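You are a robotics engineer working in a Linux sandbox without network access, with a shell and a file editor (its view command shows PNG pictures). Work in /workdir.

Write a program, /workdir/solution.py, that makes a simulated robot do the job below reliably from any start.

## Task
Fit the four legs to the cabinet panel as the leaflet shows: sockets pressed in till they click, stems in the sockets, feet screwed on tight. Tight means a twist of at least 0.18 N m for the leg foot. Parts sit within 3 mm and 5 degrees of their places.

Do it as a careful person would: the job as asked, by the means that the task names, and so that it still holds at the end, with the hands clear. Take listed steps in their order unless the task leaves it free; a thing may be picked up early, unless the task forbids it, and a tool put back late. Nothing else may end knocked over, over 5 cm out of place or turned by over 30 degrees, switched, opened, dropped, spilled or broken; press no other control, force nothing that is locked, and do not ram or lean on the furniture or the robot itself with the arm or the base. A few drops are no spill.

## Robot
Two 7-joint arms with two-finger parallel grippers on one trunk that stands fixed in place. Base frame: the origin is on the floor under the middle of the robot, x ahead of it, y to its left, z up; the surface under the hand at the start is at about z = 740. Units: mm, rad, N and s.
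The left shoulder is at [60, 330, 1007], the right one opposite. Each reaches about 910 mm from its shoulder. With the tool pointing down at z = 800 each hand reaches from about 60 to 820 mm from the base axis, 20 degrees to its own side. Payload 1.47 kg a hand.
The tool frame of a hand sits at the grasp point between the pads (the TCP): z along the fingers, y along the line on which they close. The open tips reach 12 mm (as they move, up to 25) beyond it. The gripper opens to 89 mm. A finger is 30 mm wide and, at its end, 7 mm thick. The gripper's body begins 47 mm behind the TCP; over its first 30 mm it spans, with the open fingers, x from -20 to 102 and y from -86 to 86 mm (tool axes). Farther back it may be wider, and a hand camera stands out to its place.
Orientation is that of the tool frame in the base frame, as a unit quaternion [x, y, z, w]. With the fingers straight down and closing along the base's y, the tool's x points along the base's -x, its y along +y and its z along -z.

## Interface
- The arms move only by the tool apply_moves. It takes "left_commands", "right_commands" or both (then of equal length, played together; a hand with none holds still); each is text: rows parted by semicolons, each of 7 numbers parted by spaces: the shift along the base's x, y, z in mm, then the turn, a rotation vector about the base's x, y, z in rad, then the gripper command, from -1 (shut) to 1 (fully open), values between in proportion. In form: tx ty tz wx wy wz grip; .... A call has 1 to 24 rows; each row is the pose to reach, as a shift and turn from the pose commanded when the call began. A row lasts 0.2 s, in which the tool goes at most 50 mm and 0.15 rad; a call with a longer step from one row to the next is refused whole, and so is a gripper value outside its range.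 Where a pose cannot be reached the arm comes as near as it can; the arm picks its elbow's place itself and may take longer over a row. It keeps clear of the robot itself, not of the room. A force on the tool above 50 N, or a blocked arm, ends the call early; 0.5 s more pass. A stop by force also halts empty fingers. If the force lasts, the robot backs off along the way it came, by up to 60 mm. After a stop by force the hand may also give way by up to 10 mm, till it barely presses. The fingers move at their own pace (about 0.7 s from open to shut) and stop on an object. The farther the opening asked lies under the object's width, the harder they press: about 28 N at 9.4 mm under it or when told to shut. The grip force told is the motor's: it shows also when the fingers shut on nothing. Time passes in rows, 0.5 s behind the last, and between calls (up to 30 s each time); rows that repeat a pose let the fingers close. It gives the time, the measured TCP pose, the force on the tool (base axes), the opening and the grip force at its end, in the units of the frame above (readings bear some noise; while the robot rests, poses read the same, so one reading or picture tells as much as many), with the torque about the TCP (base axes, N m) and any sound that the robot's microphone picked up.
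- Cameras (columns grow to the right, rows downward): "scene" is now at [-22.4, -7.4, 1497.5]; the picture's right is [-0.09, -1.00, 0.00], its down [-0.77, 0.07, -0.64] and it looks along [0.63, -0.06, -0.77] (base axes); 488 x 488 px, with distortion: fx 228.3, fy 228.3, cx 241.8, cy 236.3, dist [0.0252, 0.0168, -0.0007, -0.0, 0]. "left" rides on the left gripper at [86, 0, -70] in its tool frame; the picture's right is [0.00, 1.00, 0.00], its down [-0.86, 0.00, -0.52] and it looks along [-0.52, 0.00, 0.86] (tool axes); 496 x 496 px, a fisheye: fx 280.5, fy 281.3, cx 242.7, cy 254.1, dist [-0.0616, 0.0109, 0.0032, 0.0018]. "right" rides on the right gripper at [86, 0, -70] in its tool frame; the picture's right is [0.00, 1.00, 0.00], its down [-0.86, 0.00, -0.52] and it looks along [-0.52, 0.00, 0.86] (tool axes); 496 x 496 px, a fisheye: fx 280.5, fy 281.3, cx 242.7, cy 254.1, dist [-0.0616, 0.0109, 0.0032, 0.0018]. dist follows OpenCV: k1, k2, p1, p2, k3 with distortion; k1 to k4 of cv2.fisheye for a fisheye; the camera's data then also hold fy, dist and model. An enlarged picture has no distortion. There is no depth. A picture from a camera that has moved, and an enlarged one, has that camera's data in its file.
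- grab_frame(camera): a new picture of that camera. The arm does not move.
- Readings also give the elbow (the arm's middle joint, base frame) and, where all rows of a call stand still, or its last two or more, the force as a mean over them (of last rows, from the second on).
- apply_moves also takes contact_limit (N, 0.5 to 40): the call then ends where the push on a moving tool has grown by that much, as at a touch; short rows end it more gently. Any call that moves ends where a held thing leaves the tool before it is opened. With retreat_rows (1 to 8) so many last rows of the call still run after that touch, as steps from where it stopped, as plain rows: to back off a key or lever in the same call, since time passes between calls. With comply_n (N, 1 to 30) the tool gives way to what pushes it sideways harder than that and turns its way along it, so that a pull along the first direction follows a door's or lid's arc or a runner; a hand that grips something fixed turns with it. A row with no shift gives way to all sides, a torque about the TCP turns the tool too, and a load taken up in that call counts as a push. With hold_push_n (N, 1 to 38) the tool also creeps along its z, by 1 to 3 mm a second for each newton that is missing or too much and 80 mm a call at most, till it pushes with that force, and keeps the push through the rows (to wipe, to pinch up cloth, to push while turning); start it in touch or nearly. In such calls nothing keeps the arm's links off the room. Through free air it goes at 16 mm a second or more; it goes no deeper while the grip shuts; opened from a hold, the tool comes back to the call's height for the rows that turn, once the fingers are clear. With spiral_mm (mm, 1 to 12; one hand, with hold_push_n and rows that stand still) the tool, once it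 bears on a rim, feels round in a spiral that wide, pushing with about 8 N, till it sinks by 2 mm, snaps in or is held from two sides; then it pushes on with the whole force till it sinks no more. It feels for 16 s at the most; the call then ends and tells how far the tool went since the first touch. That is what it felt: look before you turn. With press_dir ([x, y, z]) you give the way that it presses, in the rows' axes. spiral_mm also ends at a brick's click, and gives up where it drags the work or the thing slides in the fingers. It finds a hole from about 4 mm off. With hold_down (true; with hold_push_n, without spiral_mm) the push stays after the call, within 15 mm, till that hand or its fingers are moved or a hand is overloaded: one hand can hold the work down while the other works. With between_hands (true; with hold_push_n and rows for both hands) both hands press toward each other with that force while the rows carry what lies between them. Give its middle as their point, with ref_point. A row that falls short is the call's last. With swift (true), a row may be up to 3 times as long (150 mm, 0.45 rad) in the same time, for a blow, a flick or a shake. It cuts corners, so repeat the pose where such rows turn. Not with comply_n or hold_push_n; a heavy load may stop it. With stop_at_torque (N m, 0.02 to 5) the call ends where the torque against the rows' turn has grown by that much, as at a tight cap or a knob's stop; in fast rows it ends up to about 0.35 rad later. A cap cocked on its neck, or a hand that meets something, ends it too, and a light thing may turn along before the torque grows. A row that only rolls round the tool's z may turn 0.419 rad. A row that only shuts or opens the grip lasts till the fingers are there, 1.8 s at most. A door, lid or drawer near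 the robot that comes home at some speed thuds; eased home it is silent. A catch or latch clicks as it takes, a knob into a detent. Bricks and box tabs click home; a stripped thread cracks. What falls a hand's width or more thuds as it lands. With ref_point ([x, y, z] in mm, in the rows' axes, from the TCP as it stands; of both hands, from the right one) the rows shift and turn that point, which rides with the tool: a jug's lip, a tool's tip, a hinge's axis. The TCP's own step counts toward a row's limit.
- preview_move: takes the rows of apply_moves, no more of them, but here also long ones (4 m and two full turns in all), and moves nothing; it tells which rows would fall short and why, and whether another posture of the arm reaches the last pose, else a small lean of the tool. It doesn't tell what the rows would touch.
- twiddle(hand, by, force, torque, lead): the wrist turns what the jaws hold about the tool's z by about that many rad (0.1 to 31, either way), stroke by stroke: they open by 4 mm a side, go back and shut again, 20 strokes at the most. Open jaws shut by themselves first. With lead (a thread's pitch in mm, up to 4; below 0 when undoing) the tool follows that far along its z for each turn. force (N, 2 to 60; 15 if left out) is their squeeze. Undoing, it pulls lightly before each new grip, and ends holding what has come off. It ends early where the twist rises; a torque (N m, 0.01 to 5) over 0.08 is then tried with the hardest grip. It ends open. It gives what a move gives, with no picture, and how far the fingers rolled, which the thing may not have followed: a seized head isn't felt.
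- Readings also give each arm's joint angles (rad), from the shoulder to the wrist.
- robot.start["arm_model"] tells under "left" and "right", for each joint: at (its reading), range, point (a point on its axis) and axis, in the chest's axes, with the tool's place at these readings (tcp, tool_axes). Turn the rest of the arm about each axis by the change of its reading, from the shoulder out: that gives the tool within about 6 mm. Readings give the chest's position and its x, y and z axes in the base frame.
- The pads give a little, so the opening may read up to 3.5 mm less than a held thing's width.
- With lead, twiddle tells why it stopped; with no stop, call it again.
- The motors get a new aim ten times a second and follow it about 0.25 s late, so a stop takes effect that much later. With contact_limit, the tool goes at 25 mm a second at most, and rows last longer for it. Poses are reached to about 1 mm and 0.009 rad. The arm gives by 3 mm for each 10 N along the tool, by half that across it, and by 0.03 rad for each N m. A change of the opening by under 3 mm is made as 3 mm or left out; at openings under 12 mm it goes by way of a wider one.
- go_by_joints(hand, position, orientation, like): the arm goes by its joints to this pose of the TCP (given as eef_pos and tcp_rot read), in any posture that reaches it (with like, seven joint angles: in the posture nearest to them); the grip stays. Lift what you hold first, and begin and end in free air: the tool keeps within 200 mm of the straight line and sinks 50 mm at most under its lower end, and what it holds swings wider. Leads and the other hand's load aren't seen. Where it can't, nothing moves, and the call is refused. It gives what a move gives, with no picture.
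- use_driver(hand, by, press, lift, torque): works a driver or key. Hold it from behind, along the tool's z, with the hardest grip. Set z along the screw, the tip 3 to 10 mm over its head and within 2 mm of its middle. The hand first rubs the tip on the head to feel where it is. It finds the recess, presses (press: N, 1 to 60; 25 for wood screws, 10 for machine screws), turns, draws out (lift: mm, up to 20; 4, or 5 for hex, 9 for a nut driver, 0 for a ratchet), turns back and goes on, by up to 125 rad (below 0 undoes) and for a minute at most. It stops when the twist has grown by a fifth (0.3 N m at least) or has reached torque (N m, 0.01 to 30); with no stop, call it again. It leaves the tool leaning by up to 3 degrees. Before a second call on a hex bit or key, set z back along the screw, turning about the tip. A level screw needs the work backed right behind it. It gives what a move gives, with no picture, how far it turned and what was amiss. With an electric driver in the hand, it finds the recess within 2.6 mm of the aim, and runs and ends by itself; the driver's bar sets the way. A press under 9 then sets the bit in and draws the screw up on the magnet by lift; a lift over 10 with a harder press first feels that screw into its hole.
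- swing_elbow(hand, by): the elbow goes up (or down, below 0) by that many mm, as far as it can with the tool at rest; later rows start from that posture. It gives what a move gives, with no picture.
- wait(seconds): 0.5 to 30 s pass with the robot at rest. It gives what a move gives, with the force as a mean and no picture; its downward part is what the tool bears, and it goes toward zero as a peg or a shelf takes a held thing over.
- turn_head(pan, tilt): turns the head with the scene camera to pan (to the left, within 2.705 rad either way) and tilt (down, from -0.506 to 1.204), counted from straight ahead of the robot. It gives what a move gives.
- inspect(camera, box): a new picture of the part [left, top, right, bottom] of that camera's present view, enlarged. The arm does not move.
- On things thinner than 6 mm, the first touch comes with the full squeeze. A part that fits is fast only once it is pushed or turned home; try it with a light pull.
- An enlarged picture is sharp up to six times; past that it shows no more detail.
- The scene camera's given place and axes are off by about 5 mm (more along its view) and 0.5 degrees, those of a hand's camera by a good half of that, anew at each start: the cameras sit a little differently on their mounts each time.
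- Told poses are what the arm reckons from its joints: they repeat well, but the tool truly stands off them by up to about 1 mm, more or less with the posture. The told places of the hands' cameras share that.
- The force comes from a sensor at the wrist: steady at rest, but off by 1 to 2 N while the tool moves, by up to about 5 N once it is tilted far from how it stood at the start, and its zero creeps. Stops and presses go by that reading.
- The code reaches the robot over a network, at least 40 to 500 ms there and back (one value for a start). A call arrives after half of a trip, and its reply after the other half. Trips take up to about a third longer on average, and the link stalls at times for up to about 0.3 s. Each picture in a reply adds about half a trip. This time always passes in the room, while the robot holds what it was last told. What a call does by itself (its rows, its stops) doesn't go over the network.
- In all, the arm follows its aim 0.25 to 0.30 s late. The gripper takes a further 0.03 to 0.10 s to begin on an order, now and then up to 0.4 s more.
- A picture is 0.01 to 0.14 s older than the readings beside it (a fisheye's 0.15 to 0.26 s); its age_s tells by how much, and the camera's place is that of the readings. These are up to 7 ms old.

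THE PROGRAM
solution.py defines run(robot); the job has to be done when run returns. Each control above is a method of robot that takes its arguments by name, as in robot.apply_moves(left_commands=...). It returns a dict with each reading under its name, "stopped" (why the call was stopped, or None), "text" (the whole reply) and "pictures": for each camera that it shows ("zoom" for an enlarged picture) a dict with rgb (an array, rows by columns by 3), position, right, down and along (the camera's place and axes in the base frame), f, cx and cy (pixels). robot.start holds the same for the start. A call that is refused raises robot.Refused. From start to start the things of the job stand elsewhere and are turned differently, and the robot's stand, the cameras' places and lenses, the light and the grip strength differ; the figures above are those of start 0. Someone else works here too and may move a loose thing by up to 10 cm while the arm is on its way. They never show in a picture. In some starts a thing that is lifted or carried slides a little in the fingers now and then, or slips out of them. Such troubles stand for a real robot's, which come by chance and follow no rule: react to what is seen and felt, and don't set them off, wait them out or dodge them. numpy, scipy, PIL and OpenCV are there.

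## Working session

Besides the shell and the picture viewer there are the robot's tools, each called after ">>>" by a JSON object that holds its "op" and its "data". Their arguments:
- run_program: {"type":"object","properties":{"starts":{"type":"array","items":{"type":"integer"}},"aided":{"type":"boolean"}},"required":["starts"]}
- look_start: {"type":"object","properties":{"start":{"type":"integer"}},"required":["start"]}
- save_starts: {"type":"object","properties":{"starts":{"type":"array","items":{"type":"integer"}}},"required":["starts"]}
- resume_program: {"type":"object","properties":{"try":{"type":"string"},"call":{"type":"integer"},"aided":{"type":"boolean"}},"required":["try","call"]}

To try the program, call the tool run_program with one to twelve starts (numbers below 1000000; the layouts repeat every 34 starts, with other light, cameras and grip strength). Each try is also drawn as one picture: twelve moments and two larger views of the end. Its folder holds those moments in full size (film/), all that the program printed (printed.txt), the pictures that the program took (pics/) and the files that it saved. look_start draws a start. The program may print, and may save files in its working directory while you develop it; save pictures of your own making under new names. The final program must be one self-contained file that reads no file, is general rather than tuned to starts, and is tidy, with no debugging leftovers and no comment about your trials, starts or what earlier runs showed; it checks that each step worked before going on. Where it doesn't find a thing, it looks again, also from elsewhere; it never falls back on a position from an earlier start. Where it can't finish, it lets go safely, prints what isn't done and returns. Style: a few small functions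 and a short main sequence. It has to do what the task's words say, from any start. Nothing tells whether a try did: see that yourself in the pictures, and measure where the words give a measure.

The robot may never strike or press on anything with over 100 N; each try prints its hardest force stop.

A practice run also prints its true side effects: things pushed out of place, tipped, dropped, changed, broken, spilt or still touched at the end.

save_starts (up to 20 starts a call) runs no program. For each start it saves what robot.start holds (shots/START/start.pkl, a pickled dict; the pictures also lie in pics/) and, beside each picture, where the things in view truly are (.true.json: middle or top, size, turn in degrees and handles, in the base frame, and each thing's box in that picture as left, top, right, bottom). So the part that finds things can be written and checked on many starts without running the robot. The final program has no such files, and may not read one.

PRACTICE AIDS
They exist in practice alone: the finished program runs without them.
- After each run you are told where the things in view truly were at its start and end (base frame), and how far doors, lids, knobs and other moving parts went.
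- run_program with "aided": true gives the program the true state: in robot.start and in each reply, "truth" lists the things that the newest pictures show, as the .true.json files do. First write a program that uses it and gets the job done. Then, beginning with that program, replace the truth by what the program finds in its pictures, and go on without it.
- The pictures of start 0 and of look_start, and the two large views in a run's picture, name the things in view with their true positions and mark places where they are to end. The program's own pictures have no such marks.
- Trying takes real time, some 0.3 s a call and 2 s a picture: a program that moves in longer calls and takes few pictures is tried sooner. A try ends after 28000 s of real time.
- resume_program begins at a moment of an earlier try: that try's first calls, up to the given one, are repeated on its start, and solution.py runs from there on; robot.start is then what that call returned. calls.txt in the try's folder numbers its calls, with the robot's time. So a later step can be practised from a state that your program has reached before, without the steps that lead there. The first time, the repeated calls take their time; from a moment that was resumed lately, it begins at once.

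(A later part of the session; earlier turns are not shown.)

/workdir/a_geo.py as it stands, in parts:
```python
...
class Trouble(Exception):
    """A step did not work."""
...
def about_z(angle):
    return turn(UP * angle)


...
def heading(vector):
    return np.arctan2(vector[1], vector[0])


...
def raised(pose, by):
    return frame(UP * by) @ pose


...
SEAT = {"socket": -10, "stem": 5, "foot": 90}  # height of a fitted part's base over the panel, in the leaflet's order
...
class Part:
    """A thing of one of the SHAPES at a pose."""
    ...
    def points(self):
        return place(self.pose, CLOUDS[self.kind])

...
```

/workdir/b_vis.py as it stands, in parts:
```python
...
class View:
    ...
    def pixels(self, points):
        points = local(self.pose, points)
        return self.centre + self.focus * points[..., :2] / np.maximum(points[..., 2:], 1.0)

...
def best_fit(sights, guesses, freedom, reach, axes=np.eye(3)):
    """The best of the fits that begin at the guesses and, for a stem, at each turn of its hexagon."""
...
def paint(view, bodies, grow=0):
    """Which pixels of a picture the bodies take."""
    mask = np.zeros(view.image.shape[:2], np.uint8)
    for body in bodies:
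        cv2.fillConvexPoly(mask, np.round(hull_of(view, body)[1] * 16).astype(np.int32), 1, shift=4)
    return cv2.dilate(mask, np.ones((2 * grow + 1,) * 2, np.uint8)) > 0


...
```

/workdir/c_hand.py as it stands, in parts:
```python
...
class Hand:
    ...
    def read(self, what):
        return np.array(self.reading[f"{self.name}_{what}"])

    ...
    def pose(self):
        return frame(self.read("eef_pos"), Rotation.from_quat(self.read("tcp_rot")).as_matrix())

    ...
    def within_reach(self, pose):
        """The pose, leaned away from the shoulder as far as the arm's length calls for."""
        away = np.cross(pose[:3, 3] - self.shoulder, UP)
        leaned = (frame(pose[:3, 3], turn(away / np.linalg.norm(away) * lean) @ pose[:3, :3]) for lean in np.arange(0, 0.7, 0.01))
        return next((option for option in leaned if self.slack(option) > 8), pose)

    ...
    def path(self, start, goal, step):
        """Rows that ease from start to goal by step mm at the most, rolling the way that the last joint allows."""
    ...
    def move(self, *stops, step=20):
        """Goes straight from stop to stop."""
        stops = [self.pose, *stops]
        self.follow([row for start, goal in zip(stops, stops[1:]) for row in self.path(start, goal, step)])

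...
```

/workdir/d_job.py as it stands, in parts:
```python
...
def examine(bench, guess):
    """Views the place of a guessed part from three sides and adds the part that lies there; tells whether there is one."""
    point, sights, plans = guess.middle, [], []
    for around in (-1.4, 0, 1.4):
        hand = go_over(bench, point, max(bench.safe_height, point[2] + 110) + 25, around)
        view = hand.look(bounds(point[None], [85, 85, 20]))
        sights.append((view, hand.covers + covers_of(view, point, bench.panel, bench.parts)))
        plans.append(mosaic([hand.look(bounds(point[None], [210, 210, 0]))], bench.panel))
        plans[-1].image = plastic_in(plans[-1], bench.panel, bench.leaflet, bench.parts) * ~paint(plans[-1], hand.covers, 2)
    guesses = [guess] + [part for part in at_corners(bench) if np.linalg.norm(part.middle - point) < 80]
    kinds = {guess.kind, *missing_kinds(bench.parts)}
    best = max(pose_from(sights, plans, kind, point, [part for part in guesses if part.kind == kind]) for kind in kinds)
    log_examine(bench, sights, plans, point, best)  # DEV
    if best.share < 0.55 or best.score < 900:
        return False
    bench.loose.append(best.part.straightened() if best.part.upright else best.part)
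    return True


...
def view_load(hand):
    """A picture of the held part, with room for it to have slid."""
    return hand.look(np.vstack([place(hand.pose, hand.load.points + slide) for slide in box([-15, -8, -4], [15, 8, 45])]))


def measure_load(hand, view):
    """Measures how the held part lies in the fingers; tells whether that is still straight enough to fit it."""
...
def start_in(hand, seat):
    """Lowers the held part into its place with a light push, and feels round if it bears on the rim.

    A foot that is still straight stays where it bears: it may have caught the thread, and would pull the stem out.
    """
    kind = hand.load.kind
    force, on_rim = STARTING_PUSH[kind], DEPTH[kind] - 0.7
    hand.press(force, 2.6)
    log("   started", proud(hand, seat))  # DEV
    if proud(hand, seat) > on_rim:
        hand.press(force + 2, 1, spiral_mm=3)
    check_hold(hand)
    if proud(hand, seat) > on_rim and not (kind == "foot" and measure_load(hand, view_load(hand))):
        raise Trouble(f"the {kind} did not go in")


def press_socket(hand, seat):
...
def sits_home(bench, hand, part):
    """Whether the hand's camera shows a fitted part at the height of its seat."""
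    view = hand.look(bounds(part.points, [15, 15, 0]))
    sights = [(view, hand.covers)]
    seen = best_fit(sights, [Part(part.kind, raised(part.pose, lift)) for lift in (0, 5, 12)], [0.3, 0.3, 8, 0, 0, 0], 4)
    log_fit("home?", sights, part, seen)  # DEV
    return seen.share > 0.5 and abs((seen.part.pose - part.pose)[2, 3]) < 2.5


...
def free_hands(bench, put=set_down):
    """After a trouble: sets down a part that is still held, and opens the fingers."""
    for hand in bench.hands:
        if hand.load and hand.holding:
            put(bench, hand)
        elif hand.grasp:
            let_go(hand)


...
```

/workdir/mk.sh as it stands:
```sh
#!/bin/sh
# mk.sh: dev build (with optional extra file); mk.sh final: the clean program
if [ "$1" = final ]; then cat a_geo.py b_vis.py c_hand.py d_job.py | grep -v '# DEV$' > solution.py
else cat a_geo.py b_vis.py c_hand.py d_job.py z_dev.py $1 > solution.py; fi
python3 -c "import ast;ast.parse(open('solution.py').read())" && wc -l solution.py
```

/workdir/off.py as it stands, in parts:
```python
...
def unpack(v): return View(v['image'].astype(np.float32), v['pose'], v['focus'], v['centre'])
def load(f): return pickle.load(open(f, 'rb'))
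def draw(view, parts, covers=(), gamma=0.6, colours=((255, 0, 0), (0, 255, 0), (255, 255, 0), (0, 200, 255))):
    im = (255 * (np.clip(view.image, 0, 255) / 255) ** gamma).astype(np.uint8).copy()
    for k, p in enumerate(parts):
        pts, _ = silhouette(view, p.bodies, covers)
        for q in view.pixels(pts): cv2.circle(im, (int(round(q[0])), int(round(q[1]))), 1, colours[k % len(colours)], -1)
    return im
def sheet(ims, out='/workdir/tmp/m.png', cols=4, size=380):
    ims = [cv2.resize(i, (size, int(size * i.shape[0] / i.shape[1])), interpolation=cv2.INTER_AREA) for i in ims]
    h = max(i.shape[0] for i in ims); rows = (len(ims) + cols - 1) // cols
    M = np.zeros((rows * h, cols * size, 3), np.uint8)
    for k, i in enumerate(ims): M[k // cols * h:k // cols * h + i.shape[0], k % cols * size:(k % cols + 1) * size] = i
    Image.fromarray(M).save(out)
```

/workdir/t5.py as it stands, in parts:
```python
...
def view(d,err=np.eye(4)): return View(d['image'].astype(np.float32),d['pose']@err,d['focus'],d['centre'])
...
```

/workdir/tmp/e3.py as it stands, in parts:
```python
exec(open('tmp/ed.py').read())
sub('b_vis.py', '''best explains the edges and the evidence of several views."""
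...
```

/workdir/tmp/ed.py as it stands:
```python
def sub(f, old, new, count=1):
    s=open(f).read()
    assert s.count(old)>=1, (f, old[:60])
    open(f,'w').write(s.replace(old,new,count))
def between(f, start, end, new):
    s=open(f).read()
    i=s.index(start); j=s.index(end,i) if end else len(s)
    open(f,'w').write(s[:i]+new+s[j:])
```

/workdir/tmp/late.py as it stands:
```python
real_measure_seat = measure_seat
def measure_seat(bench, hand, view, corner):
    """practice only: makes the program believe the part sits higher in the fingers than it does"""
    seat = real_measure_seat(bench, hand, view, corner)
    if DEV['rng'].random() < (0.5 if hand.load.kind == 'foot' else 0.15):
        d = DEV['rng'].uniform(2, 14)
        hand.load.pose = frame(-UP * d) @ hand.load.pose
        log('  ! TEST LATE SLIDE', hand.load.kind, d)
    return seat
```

>>> {"op": "run_program", "data": {"starts": [68,70,73,84,86,87], "aided": true}}

```text
start 68: the program ran to its end; ended at 1320 s after 617 calls; force stops 0; side effects: none; picture: runs/026_start68/film.png
truly, at the start (base frame, mm): leg stem middle [723.0, -472.0, 790.0], turned -67.0 degrees; leg stem middle [459.0, -545.0, 790.0], turned -87.0 degrees; leg stem middle [767.0, -230.0, 790.0], turned -145.0 degrees; leg stem middle [520.0, -342.0, 790.0], turned 154.0 degrees; leg socket middle [519.0, 245.0, 757.0], turned 4.0 degrees; leg foot middle [447.0, -43.0, 755.0], turned -111.0 degrees; leg socket middle [542.0, 443.0, 757.0], turned 104.0 degrees; leg foot middle [437.0, -449.0, 755.0], turned -90.0 degrees; leg socket middle [639.0, 227.0, 757.0], turned 3.0 degrees; leg foot middle [646.0, -327.0, 755.0], turned 157.0 degrees; leg socket middle [517.0, 329.0, 757.0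], turned 35.0 degrees; leg foot middle [736.0, -343.0, 755.0], turned 78.0 degrees
truly, at the end (base frame, mm): leg stem middle [540.0, -190.0, 825.0], turned -31.0 degrees; leg stem middle [540.0, 89.0, 825.0], turned -30.0 degrees; leg stem middle [690.0, 90.0, 825.0], turned -92.0 degrees; leg stem middle [690.0, -190.0, 825.0], turned 148.0 degrees; leg socket middle [540.0, 90.0, 778.0], turned 90.0 degrees; leg foot middle [690.0, 90.0, 875.0], turned -124.0 degrees; leg socket middle [540.0, -190.0, 778.0], turned 90.0 degrees; leg foot middle [540.0, -190.0, 875.0], turned -53.0 degrees; leg socket middle [690.0, 90.0, 778.0], turned 90.0 degrees; leg foot middle [690.0, -190.0, 875.0], turned -164.0 degrees; leg socket middle [690.0, -190.0, 778.0], turned -90.0 degrees; leg foot middle [540.0, 89.0, 876.0], turned 43.0 degrees
Trying again: the grip missed the socket.
Trying again: the left hand was stopped: stopped in row 21 (left hand): the held thing left the tool; the commanded pose is now the measured one.
Trying again: the right hand was stopped: stopped in row 13 (right hand): the held thing left the tool; the commanded pose is now the measured one.

start 70: the program ran to its end; ended at 1214 s after 560 calls; force stops 0; side effects: none; picture: runs/026_start70/film.png
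truly, at the start (base frame, mm): leg stem middle [461.0, -117.0, 790.0], turned 106.0 degrees; leg stem middle [540.0, -517.0, 790.0], turned -159.0 degrees; leg stem middle [648.0, -325.0, 790.0], turned -16.0 degrees; leg stem middle [745.0, -307.0, 790.0], turned -67.0 degrees; leg socket middle [466.0, 252.0, 757.0], turned 19.0 degrees; leg foot middle [451.0, -346.0, 755.0], turned -180.0 degrees; leg socket middle [592.0, 457.0, 757.0], turned 164.0 degrees; leg foot middle [525.0, -416.0, 755.0], turned -85.0 degrees; leg socket middle [677.0, 200.0, 757.0], turned 14.0 degrees; leg foot middle [558.0, -342.0, 755.0], turned -88.0 degrees; leg socket middle [691.0, 382.0, 757.0], turned -172.0 degrees; leg foot middle [681.0, -475.0, 755.0], turned 175.0 degrees
truly, at the end (base frame, mm): leg stem middle [690.0, 90.0, 825.0], turned 147.0 degrees; leg stem middle [540.0, 90.0, 825.0], turned -92.0 degrees; leg stem middle [540.0, -190.0, 825.0], turned 27.0 degrees; leg stem middle [690.0, -190.0, 825.0], turned -93.0 degrees; leg socket middle [690.0, -190.0, 778.0], turned -90.0 degrees; leg foot middle [690.0, -190.0, 875.0], turned -157.0 degrees; leg socket middle [540.0, -190.0, 778.0], turned 90.0 degrees; leg foot middle [541.0, 90.0, 875.0], turned -24.0 degrees; leg socket middle [690.0, 90.0, 778.0], turned 90.0 degrees; leg foot middle [540.0, -190.0, 875.0], turned -86.0 degrees; leg socket middle [540.0, 90.0, 778.0], turned -90.0 degrees; leg foot middle [690.0, 90.0, 875.0], turned -118.0 degrees
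Trying again: the socket did not go in.
Trying again: the grip missed the socket.
Trying again: the foot did not go home.

start 73: the program ran to its end; ended at 1092 s after 507 calls; force stops 0; side effects: none; picture: runs/026_start73/film.png
truly, at the start (base frame, mm): leg stem middle [440.0, 132.0, 790.0], turned -156.0 degrees; leg stem middle [676.0, -139.0, 790.0], turned -65.0 degrees; leg stem middle [756.0, -204.0, 790.0], turned -2.0 degrees; leg stem middle [782.0, -329.0, 790.0], turned -119.0 degrees; leg socket middle [537.0, 458.0, 757.0], turned -33.0 degrees; leg foot middle [461.0, -200.0, 755.0], turned -99.0 degrees; leg socket middle [449.0, 356.0, 758.0], turned -4.0 degrees; leg foot middle [648.0, -270.0, 755.0], turned -121.0 degrees; leg socket middle [672.0, 459.0, 757.0], turned -1.0 degrees; leg foot middle [563.0, -141.0, 755.0], turned 168.0 degrees; leg socket middle [547.0, 676.0, 757.0], turned 151.0 degrees; leg foot middle [432.0, -38.0, 755.0], turned 168.0 degrees
truly, at the end (base frame, mm): leg stem middle [690.0, 290.0, 825.0], turned -153.0 degrees; leg stem middle [540.0, 10.0, 825.0], turned -31.0 degrees; leg stem middle [540.0, 290.0, 825.0], turned 29.0 degrees; leg stem middle [690.0, 10.0, 825.0], turned -93.0 degrees; leg socket middle [690.0, 290.0, 778.0], turned -90.0 degrees; leg foot middle [690.0, 10.0, 875.0], turned -72.0 degrees; leg socket middle [690.0, 10.0, 778.0], turned -90.0 degrees; leg foot middle [540.0, 10.0, 875.0], turned -80.0 degrees; leg socket middle [540.0, 290.0, 778.0], turned -90.0 degrees; leg foot middle [540.0, 290.0, 875.0], turned -129.0 degrees; leg socket middle [540.0, 10.0, 778.0], turned 90.0 degrees; leg foot middle [690.0, 290.0, 875.0], turned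 -160.0 degrees
Trying again: the socket did not go in.

start 84: the program ran to its end; ended at 1362 s after 588 calls; force stops 0; side effects: none; picture: runs/026_start84/film.png
truly, at the start (base frame, mm): leg stem middle [857.0, -300.0, 790.0], turned 178.0 degrees; leg stem middle [726.0, -334.0, 790.0], turned 92.0 degrees; leg stem middle [451.0, -311.0, 790.0], turned 126.0 degrees; leg stem middle [798.0, -319.0, 790.0], turned 1.0 degrees; leg socket middle [569.0, 301.0, 757.0], turned 130.0 degrees; leg foot middle [442.0, -197.0, 755.0], turned 63.0 degrees; leg socket middle [721.0, 430.0, 757.0], turned -169.0 degrees; leg foot middle [469.0, -457.0, 755.0], turned 172.0 degrees; leg socket middle [714.0, 241.0, 757.0], turned -54.0 degrees; leg foot middle [549.0, -379.0, 755.0], turned -62.0 degrees; leg socket middle [486.0, 221.0, 757.0], turned -86.0 degrees; leg foot middle [771.0, -448.0, 755.0], turned 156.0 degrees
truly, at the end (base frame, mm): leg stem middle [690.0, 90.0, 825.0], turned -92.0 degrees; leg stem middle [540.0, -190.0, 825.0], turned 87.0 degrees; leg stem middle [690.0, -190.0, 825.0], turned 149.0 degrees; leg stem middle [540.0, 90.0, 825.0], turned 27.0 degrees; leg socket middle [540.0, -190.0, 778.0], turned 90.0 degrees; leg foot middle [690.0, 90.0, 875.0], turned -141.0 degrees; leg socket middle [540.0, 90.0, 778.0], turned -90.0 degrees; leg foot middle [540.0, -190.0, 875.0], turned -149.0 degrees; leg socket middle [690.0, 90.0, 778.0], turned -90.0 degrees; leg foot middle [690.0, -190.0, 875.0], turned -42.0 degrees; leg socket middle [690.0, -190.0, 778.0], turned -90.0 degrees; leg foot middle [540.0, 90.0, 875.0], turned -141.0 degrees
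Trying again: the socket did not go in.
Trying again: the grip missed the socket.
Trying again: the left hand was stopped: stopped in row 16 (left hand): the held thing left the tool; the commanded pose is now the measured one.

start 86: the program ran to its end; ended at 1240 s after 536 calls; force stops 0; side effects: none; picture: runs/026_start86/film.png
truly, at the start (base frame, mm): leg stem middle [826.0, -353.0, 790.0], turned 55.0 degrees; leg stem middle [559.0, -323.0, 790.0], turned -67.0 degrees; leg stem middle [731.0, -234.0, 790.0], turned -140.0 degrees; leg stem middle [461.0, -309.0, 790.0], turned 60.0 degrees; leg socket middle [473.0, 333.0, 757.0], turned 141.0 degrees; leg foot middle [486.0, -435.0, 755.0], turned 156.0 degrees; leg socket middle [727.0, 419.0, 757.0], turned -1.0 degrees; leg foot middle [680.0, -373.0, 755.0], turned 27.0 degrees; leg socket middle [549.0, 563.0, 757.0], turned 150.0 degrees; leg foot middle [476.0, -195.0, 755.0], turned -14.0 degrees; leg socket middle [776.0, 326.0, 757.0], turned -75.0 degrees; leg foot middle [445.0, -33.0, 755.0], turned 92.0 degrees
truly, at the end (base frame, mm): leg stem middle [540.0, 190.0, 825.0], turned 147.0 degrees; leg stem middle [690.0, 190.0, 825.0], turned -33.0 degrees; leg stem middle [690.0, -90.0, 825.0], turned -152.0 degrees; leg stem middle [540.0, -90.0, 825.0], turned 90.0 degrees; leg socket middle [690.0, 190.0, 778.0], turned 90.0 degrees; leg foot middle [540.0, -90.0, 876.0], turned -148.0 degrees; leg socket middle [540.0, 190.0, 778.0], turned -90.0 degrees; leg foot middle [690.0, -90.0, 875.0], turned 56.0 degrees; leg socket middle [690.0, -90.0, 778.0], turned 90.0 degrees; leg foot middle [540.0, 190.0, 875.0], turned 66.0 degrees; leg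 socket middle [540.0, -90.0, 778.0], turned -90.0 degrees; leg foot middle [690.0, 190.0, 875.0], turned 89.0 degrees
Trying again: the socket did not go in.
Trying again: the grip missed the socket.

start 87: the program ran to its end; ended at 1283 s after 578 calls; force stops 1, the hardest at 72 N; side effects: none; picture: runs/026_start87/film.png
truly, at the start (base frame, mm): leg stem middle [464.0, 241.0, 790.0], turned 2.0 degrees; leg stem middle [575.0, -24.0, 790.0], turned 1.0 degrees; leg stem middle [835.0, 25.0, 790.0], turned -26.0 degrees; leg stem middle [826.0, -108.0, 790.0], turned 129.0 degrees; leg socket middle [472.0, 523.0, 757.0], turned 155.0 degrees; leg foot middle [462.0, -74.0, 755.0], turned 85.0 degrees; leg socket middle [475.0, 620.0, 757.0], turned -149.0 degrees; leg foot middle [594.0, -222.0, 755.0], turned -106.0 degrees; leg socket middle [719.0, 546.0, 757.0], turned 21.0 degrees; leg foot middle [570.0, -119.0, 755.0], turned -99.0 degrees; leg socket middle [610.0, 572.0, 757.0], turned 132.0 degrees; leg foot middle [439.0, 129.0, 755.0], turned -63.0 degrees
truly, at the end (base frame, mm): leg stem middle [690.0, 390.0, 825.0], turned 28.0 degrees; leg stem middle [540.0, 110.0, 825.0], turned 28.0 degrees; leg stem middle [540.0, 390.0, 825.0], turned -33.0 degrees; leg stem middle [689.0, 110.0, 825.0], turned 88.0 degrees; leg socket middle [690.0, 390.0, 778.0], turned 90.0 degrees; leg foot middle [540.0, 390.0, 875.0], turned 144.0 degrees; leg socket middle [540.0, 110.0, 778.0], turned 90.0 degrees; leg foot middle [540.0, 110.0, 875.0], turned -71.0 degrees; leg socket middle [690.0, 110.0, 778.0], turned 90.0 degrees; leg foot middle [689.0, 110.0, 876.0], turned -68.0 degrees; leg socket middle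 [540.0, 390.0, 778.0], turned 90.0 degrees; leg foot middle [690.0, 390.0, 875.0], turned 116.0 degrees
Trying again: the socket did not go in.
Trying again: the socket did not go in.
Trying again: the left hand was stopped: stopped in row 7 (left hand): the force on the tool passed its limit at 72 N (the readings are from after the stop); the commanded pose is now the measured one.
Trying again: the socket did not go in.
Trying again: the socket did not go in.
```

```bash
cd /workdir; n=$(grep -n 'at 72 N' runs/026_start87/log.txt | head -1 | cut -d: -f1); sed -n "$((n-12)),$((n+12))p" runs/026_start87/log.txt | cut -c1-260; echo; n=$(grep -n 'did not go home' runs/026_start70/log.txt | head -1 | cut -d: -f1); sed -n "$((n-22)),$((n+3))p" runs/026_start70/log.txt | cut -c1-230
```

```text
[92 199s]    grip lean 0 slope 0 pitch 0 roll -0.0 gap 42/64 slack 165 tips at [ 0.  0. 18.]
[94 204s]   . play 7 {'contact_limit': 8} l [616.6, 310.6, 811.7] ypr [-179.9   -0.2   -0. ] roll -0.04 F [0.2, 0.2, 0.0] M [-0.04, 0.02, 0.0] gap 63.6 0.0 
[96 207s]   . gripped l [616.1, 310.6, 811.3] ypr [179.5   0.3  -0.2] roll -0.04 F [0.2, 0.1, 0.1] M [-0.02, 0.03, 0.0] gap 38.4 27.8 
[99 212s]    held 11 socket [539.2 390.6 837.2] moved [-0.1 -0.  -0. ] tilt 0.6 share 1.00 score 15.3 err [0.2 0.6 0.2] true tilt 0
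[99 212s]    holes [7 8 6] [ 0.5 -0.5  0. ]
[99 212s]   ! TEST LATE SLIDE socket 13.21
[101 216s]   . play 3 {'contact_limit': 8} l [539.8, 390.6, 807.0] ypr [180.   -0.1   0.3] roll 0.14 F [1.1, 0.0, -2.6] M [0.01, 0.02, -0.09] gap 38.4 27.8 ['stopped in row 3 (left hand): the force on the tool changed by as much as was asked']
[101 216s]   . lined up l [539.8, 390.6, 807.0] ypr [180.   -0.1   0.3] roll 0.14 F [1.1, 0.0, -2.6] M [0.01, 0.02, -0.09] gap 38.4 27.8 ['stopped in row 3 (left hand): the force on the tool changed by as much as was asked']
[102 219s]   . play 13 {'hold_push_n': 10, 'comply_n': 1.5} l [540.1, 390.2, 806.3] ypr [-179.9   -0.3   -0.3] roll 0.12 F [-0.6, -0.3, 9.8] M [-0.18, 0.07, -0.25] gap 38.4 28.2 
[102 219s]    started 18.19
[103 236s]   . play 5 {'hold_push_n': 12, 'spiral_mm': 3} l [540.5, 389.2, 805.4] ypr [179.9  -0.9  -1.4] roll 0.10 F [-6.5, 0.5, 9.0] M [0.05, 0.29, 0.35] gap 38.4 27.3 ['the left tool went since the first touch: [0.3, -0.7, -0.7]']
[103 236s] TROUBLE the socket did not go in
[104 238s]   ! play 12  l [566.2, 357.2, 815.3] ypr [179.7  -0.2  -1.4] roll 0.03 F [0.4, -0.2, 0.2] M [0.03, 0.06, 0.0] gap 38.4 28.0 ['stopped in row 7 (left hand): the force on the tool passed its limit at 72 N (the readings are from after the stop)']
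[104 238s] TROUBLE the left hand was stopped: stopped in row 7 (left hand): the force on the tool passed its limit at 72 N (the readings are from after the stop); the commanded pose is now the measured one
[107 242s]    held 12 socket [613.  310.7 841.3] moved [-1.1 -0.3 -1.1] tilt 0.5 share 0.34 score 1.4 err [ 3.  -0.3 14.3] true tilt 24
[107 242s]   ! slid? 13 socket [608.6 311.  825.6] moved [ -5.5   0.  -16.8] tilt 19.1 share 1.00 score 17.3 err [-1.4 -0.  -1.4] true tilt 24
[110 250s]    held 14 socket [615.1 290.9 842.6] moved [-0.   0.1 -0. ] tilt 0.6 share 0.89 score 15.3 err [-0.9 -0.1 -1.4] true tilt 4
[111 256s]   . play 24 {'contact_limit': 2.5} l [611.0, 291.0, 822.4] ypr [-179.9   19.1    0.1] roll -0.13 F [0.3, 0.6, -0.1] M [-0.09, 0.06, -0.03] gap 38.4 27.5 
[112 258s]   . play 17 {'contact_limit': 2.5} l [611.4, 290.9, 814.4] ypr [-180.    19.1    0.2] roll -0.14 F [0.2, 0.4, 0.6] M [-0.04, 0.05, -0.02] gap 38.4 28.0 ['stopped in row 7 (left hand): the force on the tool changed by as much as was asked']
[112 258s]    lowered to -0.87
[119 266s] SURVEY 15 loose 11 all 12 | unknown: 
[119 266s] MOVE left socket [615.2 290.9 787.5] fit
[123 273s]    loose 16 socket [614.5 290.8 787.5] moved [-0.7 -0.1 -0. ] tilt 0.0 share 0.99 score 21.6 err [-0.5 -0.2  0.5] true tilt 0
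[123 273s]    grip lean 0 slope 0 pitch -0 roll -0.1 gap 42/64 slack 166 tips at [ 0.  0. 18.]
[125 278s]   . play 7 {'contact_limit': 8} l [614.3, 290.4, 810.8] ypr [179.7   0.1  -0. ] roll -0.07 F [0.1, 0.0, -0.1] M [0.0, 0.02, 0.0] gap 63.6 0.2 

[360 743s]    started 20.82
[361 760s]   . play 5 {'hold_push_n': 7, 'spiral_mm': 3} r [540.2, -190.5, 900.6] ypr [-164.6    0.9   -0.1] roll 0.04 F [0.2, 3.0, 5.2] M [0.2, -0.03, 0.03] gap 50.7 27.4 ['the right tool went since the first touch: [0.7, -1.5, -
[363 761s]    held 49 foot [ 538.7 -191.2  895.1] moved [-1.2  0.4 -0.7] tilt 1.0 share 0.21 score 0.5 err [-1.3 -0.2  8.1] true tilt 1
[363 761s]   ! slid? 50 foot [ 540.3 -191.4  888.2] moved [ 0.4  0.2 -7.6] tilt 1.7 share 0.98 score 10.6 err [ 0.3 -0.4  1.2] true tilt 1
[364 767s]   . play 11 {'hold_push_n': 4, 'stop_at_torque': 0.11} r [538.7, -192.4, 899.0] ypr [49.4 -1.   0.5] roll 2.54 F [-1.2, -0.5, 4.3] M [-0.19, 0.18, 0.04] gap 50.7 27.8 
[365 769s]   . play 4 {'hold_push_n': 1, 'comply_n': 1.5} r [538.5, -192.6, 899.1] ypr [49.4 -1.2  0.4] roll 2.53 F [-0.4, -0.2, 0.7] M [-0.1, 0.05, 0.04] gap 50.7 27.6 
[369 782s]   . play 23 {'hold_push_n': 4, 'stop_at_torque': 0.11} r [539.2, -192.1, 897.1] ypr [48.9 -1.3  0.4] roll 2.54 F [-1.0, 0.3, 3.8] M [-0.05, 0.15, 0.05] gap 51.5 28.2 
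[370 784s]   . play 4 {'hold_push_n': 1, 'comply_n': 1.5} r [539.2, -192.6, 897.2] ypr [49.2 -1.6  0.5] roll 2.53 F [0.0, 1.6, 0.3] M [0.12, 0.03, 0.05] gap 51.5 27.5 
[374 798s]   . play 23 {'hold_push_n': 4, 'stop_at_torque': 0.11} r [539.1, -191.9, 894.9] ypr [48.5 -1.4  0.5] roll 2.54 F [-0.5, 0.9, 4.0] M [-0.05, 0.17, 0.03] gap 51.5 27.9 
[375 799s]   . play 4 {'hold_push_n': 1, 'comply_n': 1.5} r [538.8, -192.4, 895.0] ypr [48.7 -1.5  0.6] roll 2.53 F [0.3, 0.9, 0.2] M [0.01, 0.01, 0.02] gap 51.5 28.1 
[379 812s]   . play 23 {'hold_push_n': 4, 'stop_at_torque': 0.11} r [539.1, -192.3, 892.3] ypr [48.5 -1.5  0.8] roll 2.53 F [-0.8, 0.5, 2.7] M [-0.1, 0.13, 0.05] gap 50.7 28.0 
[380 813s]   . play 4 {'hold_push_n': 1, 'comply_n': 1.5} r [538.9, -192.3, 892.3] ypr [48.7 -1.5  0.8] roll 2.53 F [-0.2, 0.1, 0.1] M [-0.04, -0.02, 0.01] gap 50.7 27.5 
[384 828s]   . play 23 {'hold_push_n': 4, 'stop_at_torque': 0.11} r [539.1, -191.8, 889.8] ypr [48.  -1.8  0.8] roll 2.53 F [-0.6, 1.3, 3.0] M [-0.04, 0.05, 0.04] gap 51.5 27.7 
[385 830s]   . play 4 {'hold_push_n': 1, 'comply_n': 1.5} r [539.3, -192.1, 889.8] ypr [48.1 -1.9  1.1] roll 2.53 F [-0.4, 2.4, 1.9] M [0.05, -0.02, 0.04] gap 51.5 28.0 
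[389 838s]   . play 23 {'hold_push_n': 4, 'stop_at_torque': 0.11} r [539.3, -191.4, 889.1] ypr [-49.8   1.    1.6] roll -1.97 F [-0.6, 1.6, 0.5] M [-0.06, -0.04, -0.22] gap 51.5 27.9 ['stopped in row 5 (right hand): the torque gre
[390 839s]   . tighten r [539.6, -191.7, 889.1] ypr [-51.4   1.1   1.4] roll -1.95 F [0.0, 0.4, 0.0] M [-0.01, -0.02, 0.0] gap 51.5 28.4 
[391 840s]   . tighten r [539.6, -191.5, 889.1] ypr [-53.4   1.1   1.4] roll -1.92 F [0.2, 0.6, 0.2] M [-0.03, 0.05, 0.02] gap 51.5 27.3 
[392 841s]   . tighten r [539.5, -191.1, 889.1] ypr [-55.2   0.9   1.3] roll -1.88 F [-0.4, 1.1, -0.1] M [-0.14, -0.05, 0.23] gap 51.5 28.1 
[393 842s]   . tighten r [539.3, -191.4, 889.1] ypr [-57.1   1.1   1.3] roll -1.85 F [0.0, 2.7, -0.2] M [-0.06, 0.01, 0.27] gap 51.5 28.0 
[394 842s]   . tighten r [539.2, -191.4, 889.1] ypr [-59.1   1.1   1.5] roll -1.81 F [-0.1, 2.8, -0.1] M [-0.04, 0.01, 0.29] gap 51.5 27.5 
[394 842s]    proud 1.73
[398 847s]    home? 51 foot [ 539.4 -190.4  877.6] moved [0.1 0.  2.6] tilt 0.0 share 0.26 score 0.9 err [-0.6 -0.4  2.6] true tilt 0
[398 847s] TROUBLE the foot did not go home
[403 852s] SURVEY 52 loose 2 all 11 | unknown: [('foo', [540.0, -190.0, 875.0], 0)]
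[419 879s] EXAMINE 53 foot [ 541.  -190.2  875.6] moved [ 0.2 -0.2  0.6] tilt 1.2 share 0.97 score 3715 err [ 1.  -0.2  0.6] true tilt 0
[419 879s] MOVE right foot [ 541.  -190.2  875.6] fit
```

```bash
cd /workdir && for s in 68 70 73 84 86 87; do echo == $s; grep 'LATE SLIDE\|started\| proud\|TROUBLE' runs/026_start$s/log.txt | sed 's/^\[[^]]*\] *//' | cut -c1-50 | awk '/LATE/{f=1; printf "%s %s:", $5, $6; next} f&&/started/{printf " started %s", $2; next} f{print " ->", $0; f=0}'; done
```

```text
== 68
socket 3.01: started 8.33 -> proud 3.23
foot 12.28: started 25.22 -> proud 4.54
foot 4.83: started 18.14 -> proud 3.64
foot 11.16: started 24.16 -> proud 5.56
== 70
socket 8.0: started 13.09 -> TROUBLE the socket did not go in
foot 8.09: started 20.82 -> proud 1.73
foot 13.79: started 26.67 -> proud 2.51
== 73
socket 8.66: started 14.65 -> TROUBLE the socket did not go in
foot 10.94: started 24.16 -> proud 6.04
foot 8.72: started 21.62 -> proud 10.68
foot 12.55: started 25.4 -> proud -3.22
== 84
socket 5.06: started 11.78 -> TROUBLE the socket did not go in
foot 4.11: started 16.87 -> proud -2.78
foot 9.62: started 22.66 -> proud -0.08
== 86
socket 13.58: started 19.47 -> TROUBLE the socket did not go in
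stem 8.96: started 9.35 -> proud 9.36
foot 10.31: started 23.71 -> proud 5.01
== 87
socket 8.75: started 14.5 -> TROUBLE the socket did not go in
socket 13.21: started 18.19 -> TROUBLE the socket did not go in
socket 9.43: started 14.6 -> TROUBLE the socket did not go in
socket 12.09: started 17.56 -> TROUBLE the socket did not go in
foot 8.56: started 21.63 -> proud 1.39
```

```bash
cd /workdir && cat tmp/v4.py; python3 tmp/v4.py 026_start70:51 025_start51:59 026_start70:50; grep -h 'home?' runs/02[3456]_*/log.txt | awk '{k=$5; for(i=1;i<=NF;i++) if($i=="share") print k, $(i+1)}' | sort | awk '{a[$1]=a[$1]" "$2} END{for(k in a) print k, substr(a[k],1,110)}'
```

```text
import sys; sys.path.insert(0,'/workdir')
from off import *
ims=[]
for a in sys.argv[1:]:
    r,n=a.split(':')
    f=glob.glob(f'/workdir/runs/{r}/d{int(n):03d}_*')[0]; d=load(f)
    for v,c in d['sights']:
        ims.append(draw(unpack(v),[Part(d['kind'],d['seen'])],c))
sheet(ims,cols=6,size=330)
socket  0.88 0.94 0.94 0.95 0.96 0.96 0.96 0.97 0.97 0.98 0.98 0.98 0.98 0.98 0.98 0.98 0.98 0.98 0.98 0.99 0.99 0.99
foot  0.26 0.33 0.78 0.80 0.80 0.83 0.85 0.88 0.89 0.91 0.92 0.93 0.94 0.94 0.94 0.94 0.94 0.94 0.94 0.94 0.94 0.95
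stem  0.67 0.71 0.78 0.79 0.80 0.84 0.87 0.87 0.87 0.87 0.88 0.88 0.88 0.88 0.88 0.89 0.89 0.89 0.89 0.89 0.89 0.89
```

View /workdir/tmp/m.png

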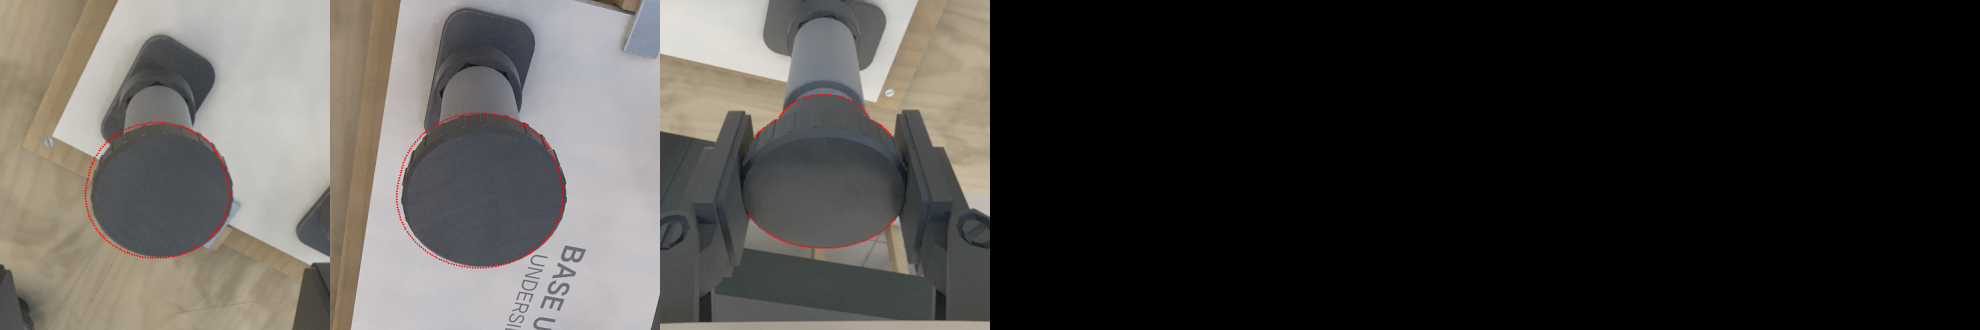

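```bash
cd /workdir && cat > tmp/v11.py <<'EOF'
import sys; sys.path.insert(0,'/workdir')
from off import *
from multiprocessing import Pool
cv2.setNumThreads(1)
def one(f):
    d=load(f); sights=[(unpack(v),c) for v,c in d['sights']]; part=Part(d['kind'],d['before']); out=[]
    ax=about_z(heading(sights[0][0].pose[:3,0]))
    for fr in ([0.3,0.3,8],[2,0.3,8],[2,0.7,8]):
        s=best_fit(sights,[Part(part.kind,raised(part.pose,l)) for l in (0,5,12)],fr+[0,0,0],4,ax)
        out.append((s.share,(s.part.pose-part.pose)[2,3]))
    return d['kind'],out
if __name__=='__main__':
    fs=sorted(glob.glob('/workdir/runs/02[3456]_*/d*_home_*'))
    with Pool(2) as p: R=p.map(one,fs,8)
    for k in SEAT:
        A=np.array([o for kk,o in R if kk==k])
        for j in range(3): print(k,len(A),j,'share min',np.sort(A[:,j,0])[:4].round(2).tolist(),'dz %.2f +- %.2f range %.1f %.1f'%(A[:,j,1].mean(),A[:,j,1].std(),A[:,j,1].min(),A[:,j,1].max()))
EOF
time python3 tmp/v11.py
```

```text
socket 135 0 share min [0.88, 0.94, 0.94, 0.95] dz -0.02 +- 0.27 range -0.6 0.7
socket 135 1 share min [0.88, 0.94, 0.94, 0.95] dz -0.02 +- 0.27 range -0.6 0.7
socket 135 2 share min [0.89, 0.94, 0.94, 0.96] dz -0.02 +- 0.26 range -0.7 0.7
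stem 128 0 share min [0.67, 0.71, 0.78, 0.8] dz 0.58 +- 0.34 range -0.1 1.9
stem 128 1 share min [0.67, 0.71, 0.8, 0.81] dz 0.57 +- 0.33 range -0.2 1.9
stem 128 2 share min [0.82, 0.84, 0.84, 0.86] dz 0.44 +- 0.27 range -0.4 1.2
foot 115 0 share min [0.26, 0.33, 0.78, 0.8] dz 0.89 +- 0.40 range 0.1 2.7
foot 115 1 share min [0.77, 0.8, 0.8, 0.81] dz 0.86 +- 0.35 range 0.1 2.0
foot 115 2 share min [0.93, 0.94, 0.95, 0.95] dz 0.70 +- 0.26 range 0.1 1.4
real	1m16.044s
user	2m29.019s
sys	0m0.376s
```

```bash
cd /workdir && sed -e "s/part=Part(d\['kind'\],d\['before'\])/part=Part(d['kind'],raised(d['before'],-3.5))/" -e "s/for fr in (\[0.3,0.3,8\],\[2,0.3,8\],\[2,0.7,8\])/for fr in ([2,0.7,8],)/" -e "s/range(3)/range(1)/" tmp/v11.py > tmp/v12.py && python3 tmp/v12.py
cat > tmp/e4.py <<'EOF'
exec(open('tmp/ed.py').read())
sub('d_job.py', '''    sights = [(view, hand.covers)]
    seen = best_fit(sights, [Part(part.kind, raised(part.pose, lift)) for lift in (0, 5, 12)], [0.3, 0.3, 8, 0, 0, 0], 4)
''', '''    sights, guesses = [(view, hand.covers)], [Part(part.kind, raised(part.pose, lift)) for lift in (0, 5, 12)]
    seen = best_fit(sights, guesses, [2, 0.7, 8, 0, 0, 0], 4, about_z(heading(view.pose[:3, 0])))
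''')
sub('d_job.py', '''measure_load(hand, view_load(hand))):
        raise Trouble(f"the {kind} did not go in")
''', '''measure_load(hand, view_load(hand))):
        hand.move(hand.within_reach(raised(hand.pose, 35)), step=10)
        raise Trouble(f"the {kind} did not go in")
''')
sub('d_job.py', '''        if hand.load and hand.holding:
            put(bench, hand)
''', '''        if hand.load and hand.holding:
            measure_load(hand, view_load(hand))
            put(bench, hand)
''')
EOF
python3 tmp/e4.py && ./mk.sh tmp/late.py; grep -h -A14 'left the tool' runs/026_start68/log.txt runs/026_start84/log.txt | grep 'EXAMINE\|SURVEY\|left the tool' | grep -v TROUBLE | cut -c1-190
```

```text
socket 135 0 share min [0.89, 0.94, 0.95, 0.95] dz 3.47 +- 0.27 range 2.8 4.2
stem 128 0 share min [0.82, 0.83, 0.83, 0.87] dz 3.94 +- 0.27 range 3.1 4.7
foot 115 0 share min [0.94, 0.94, 0.95, 0.95] dz 4.20 +- 0.26 range 3.6 4.9
1523 solution.py
[180 359s]   ! play 24  l [582.9, 196.5, 819.1] ypr [168.8   0.3   0.2] roll -0.12 F [0.1, 0.3, 0.1] M [-0.06, 0.01, 0.01] gap 0.0 21.2 ['stopped in row 21 (left hand): the held thing left t
[187 367s] SURVEY 18 loose 8 all 11 | unknown: [('soc', [575.0, 240.0, 757.0], 0)]
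[203 392s] EXAMINE 19 socket [575.1 239.7 757.5] moved [ 1.6 -0.8  0. ] tilt 0.1 share 0.98 score 8125 err [ 0.1 -0.3  0.5] true tilt 0
[465 960s]   ! play 24  r [648.7, -275.4, 884.6] ypr [-171.7    0.1   -0.1] roll -0.04 F [-0.1, 0.5, 0.1] M [-0.1, -0.02, -0.01] gap 0.0 22.0 ['heard: thud', 'stopped in row 13 (right hand):
[472 968s] SURVEY 57 loose 1 all 11 | unknown: [('foo', [654.0, -349.0, 762.0], 65)]
[488 993s] EXAMINE 58 foot [ 654.2 -347.7  761.7] moved [ 0.7 -0.2 -0.9] tilt 65.4 share 0.96 score 1317 err [ 0.2  1.3 -0.3] true tilt 65
[154 349s]   ! play 21  l [548.0, 149.0, 833.6] ypr [-169.4    0.    -0.2] roll -0.59 F [0.5, 0.0, 0.4] M [-0.01, 0.06, -0.01] gap 0.0 22.2 ['stopped in row 16 (left hand): the held thing le
[161 358s] SURVEY 18 loose 9 all 11 | unknown: [('soc', [543.0, 211.0, 759.0], 35)]
[177 385s] EXAMINE 19 socket [542.8 211.1 759.4] moved [-0.3 -0.7  0.1] tilt 34.0 share 0.95 score 7287 err [-0.2  0.1  0.4] true tilt 35
```

```bash
cd /workdir && cat > tmp/v13.py <<'EOF'
import sys; sys.path.insert(0,'/workdir')
from off import *
rows=[]
for f in sorted(glob.glob('/workdir/runs/02[3456]_*/d*_examine_*')):
    d=load(f); p=Part(d['kind'],d['seen'])
    ts=[t for t in d['truth'] if p.kind in t['name'] and 'leaflet' not in t['name']]
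    if not ts: continue
    t=min(ts,key=lambda t:np.linalg.norm(p.middle-t['centre']))
    if np.linalg.norm(p.middle-t['centre'])>4: continue
    plans=[unpack(q) for q in d['plans']]
    gains=[q.image[paint(q,p.bodies)].sum() for q in plans]; area=[paint(q,p.bodies).sum() for q in plans]
    low=p.points[:,2].min()
    rows.append((sum(gains),f[14:32],p.kind,t['tilt'],round(low,1),np.array(gains),np.array(area)))
rows.sort(key=lambda r:r[0])
for r in rows[:8]: print(*r)
print(len(rows), sorted(round(min(abs(r[4]-740),abs(r[4]-770)),1) for r in rows)[-14:])
EOF
python3 tmp/v13.py
```

```text
1425.0 026_start68/d058_e foot 65 739.0 [168. 504. 753.] [1230 1416 1701]
1480.0 025_start50/d044_e stem 0 775.6 [ -99.  358. 1221.] [3190 2010 3291]
2546.0 025_start81/d074_e foot 65 738.9 [1049.  953.  544.] [1769 1598 1252]
2581.0 025_start42/d063_e foot 180 739.0 [818. 926. 837.] [1598 1583 1602]
2597.0 025_start42/d072_e foot 180 739.1 [824. 873. 900.] [1598 1578 1611]
2604.0 023_start38/d040_e foot 0 739.8 [633. 986. 985.] [1848 1820 1846]
2621.0 025_start51/d074_e foot 65 739.0 [ 519.  992. 1110.] [1218 1541 1710]
2653.0 025_start42/d085_e foot 69 739.2 [ 594.  887. 1172.] [1143 1415 1670]
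88 [np.float64(1.1), np.float64(1.3), np.float64(1.4), np.float64(1.6), np.float64(1.7), np.float64(1.8), np.float64(1.9), np.float64(1.9), np.float64(5.5), np.float64(5.6), np.float64(24.5), np.float64(90.2), np.float64(91.3), np.float64(102.0)]
```

```bash
cd /workdir && cat > tmp/v14.py <<'EOF'
import sys; sys.path.insert(0,'/workdir')
from off import *
ims=[]
for f in ['runs/026_start68/d058_examine_foot.pkl','runs/025_start50/d044_examine_stem.pkl']:
    d=load(f); p=Part(d['kind'],d['seen'])
    for v,c in d['sights']: ims.append(draw(unpack(v),[p],c))
    for q in d['plans']:
        q=unpack(q); c=q.pixels(p.middle).astype(int); im=np.dstack([(q.image+2)*80]*3).astype(np.uint8)
        m=paint(q,p.bodies); im[m^paint(q,p.bodies,1)]=(255,0,0)
        im=np.pad(im,((90,90),(90,90),(0,0))); ims.append(np.ascontiguousarray(im[c[1]:c[1]+180,c[0]:c[0]+180]))
sheet(ims,cols=6,size=280)
EOF
python3 tmp/v14.py
```

```text
(no output)
```

View /workdir/tmp/m.png

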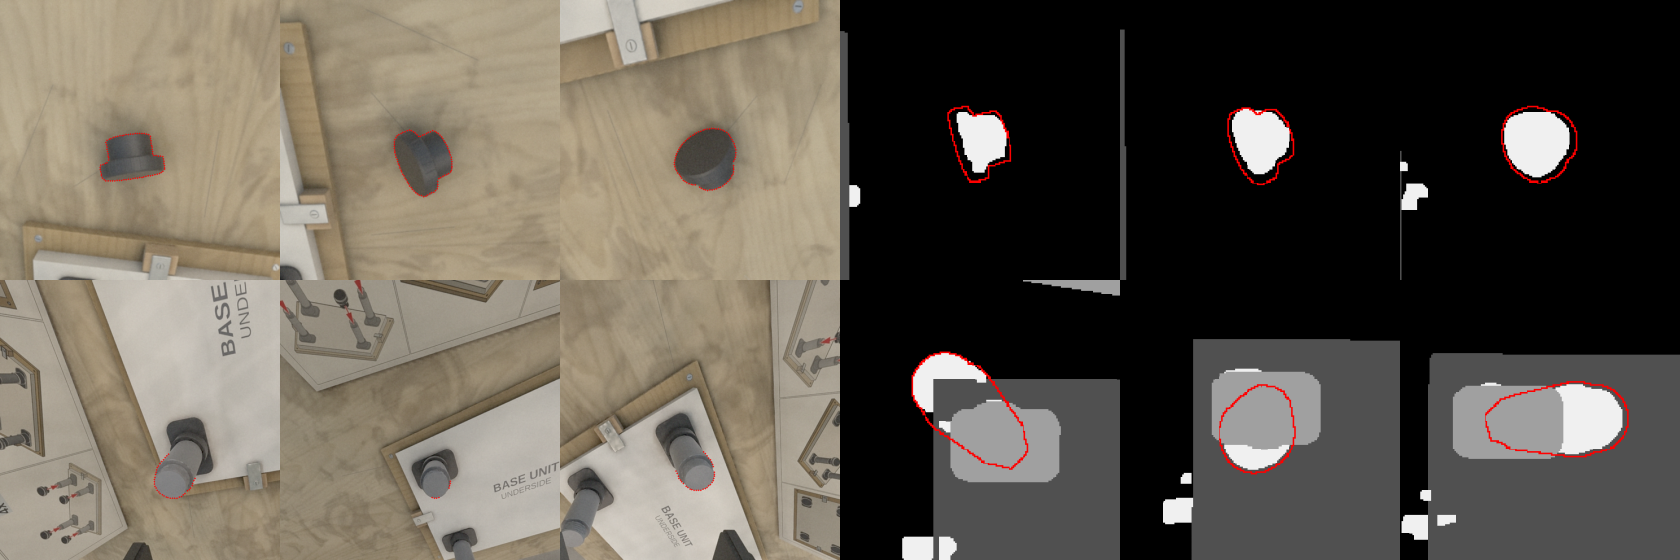

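```bash
cd /workdir && cat > tmp/e5.py <<'EOF'
exec(open('tmp/ed.py').read())
sub('d_job.py', '''    if best.share < 0.55 or best.score < 900:
''', '''    if best.share < 0.55 or best.score < (900 if best.share < 0.8 else 350):
''')
EOF
python3 tmp/e5.py && sed -i "s/(0.5 if hand.load.kind == 'foot' else 0.15)/0.25/; s/uniform(2, 14)/uniform(2, 22)/" tmp/late.py && ./mk.sh tmp/late.py; sed -n '388,394p' runs/026_start70/calls.txt | cut -c1-300; wc -c runs/026_start70/calls.txt; df -h /workdir | tail -1
```

```text
1523 solution.py
388 836.1 s apply_moves
389 837.8 s apply_moves
390 838.7 s apply_moves
391 839.6 s apply_moves
392 840.6 s apply_moves
393 841.5 s apply_moves
394 842.5 s apply_moves
12574 runs/026_start70/calls.txt
/dev/vda        252G  9.5G   72G  12% /
```

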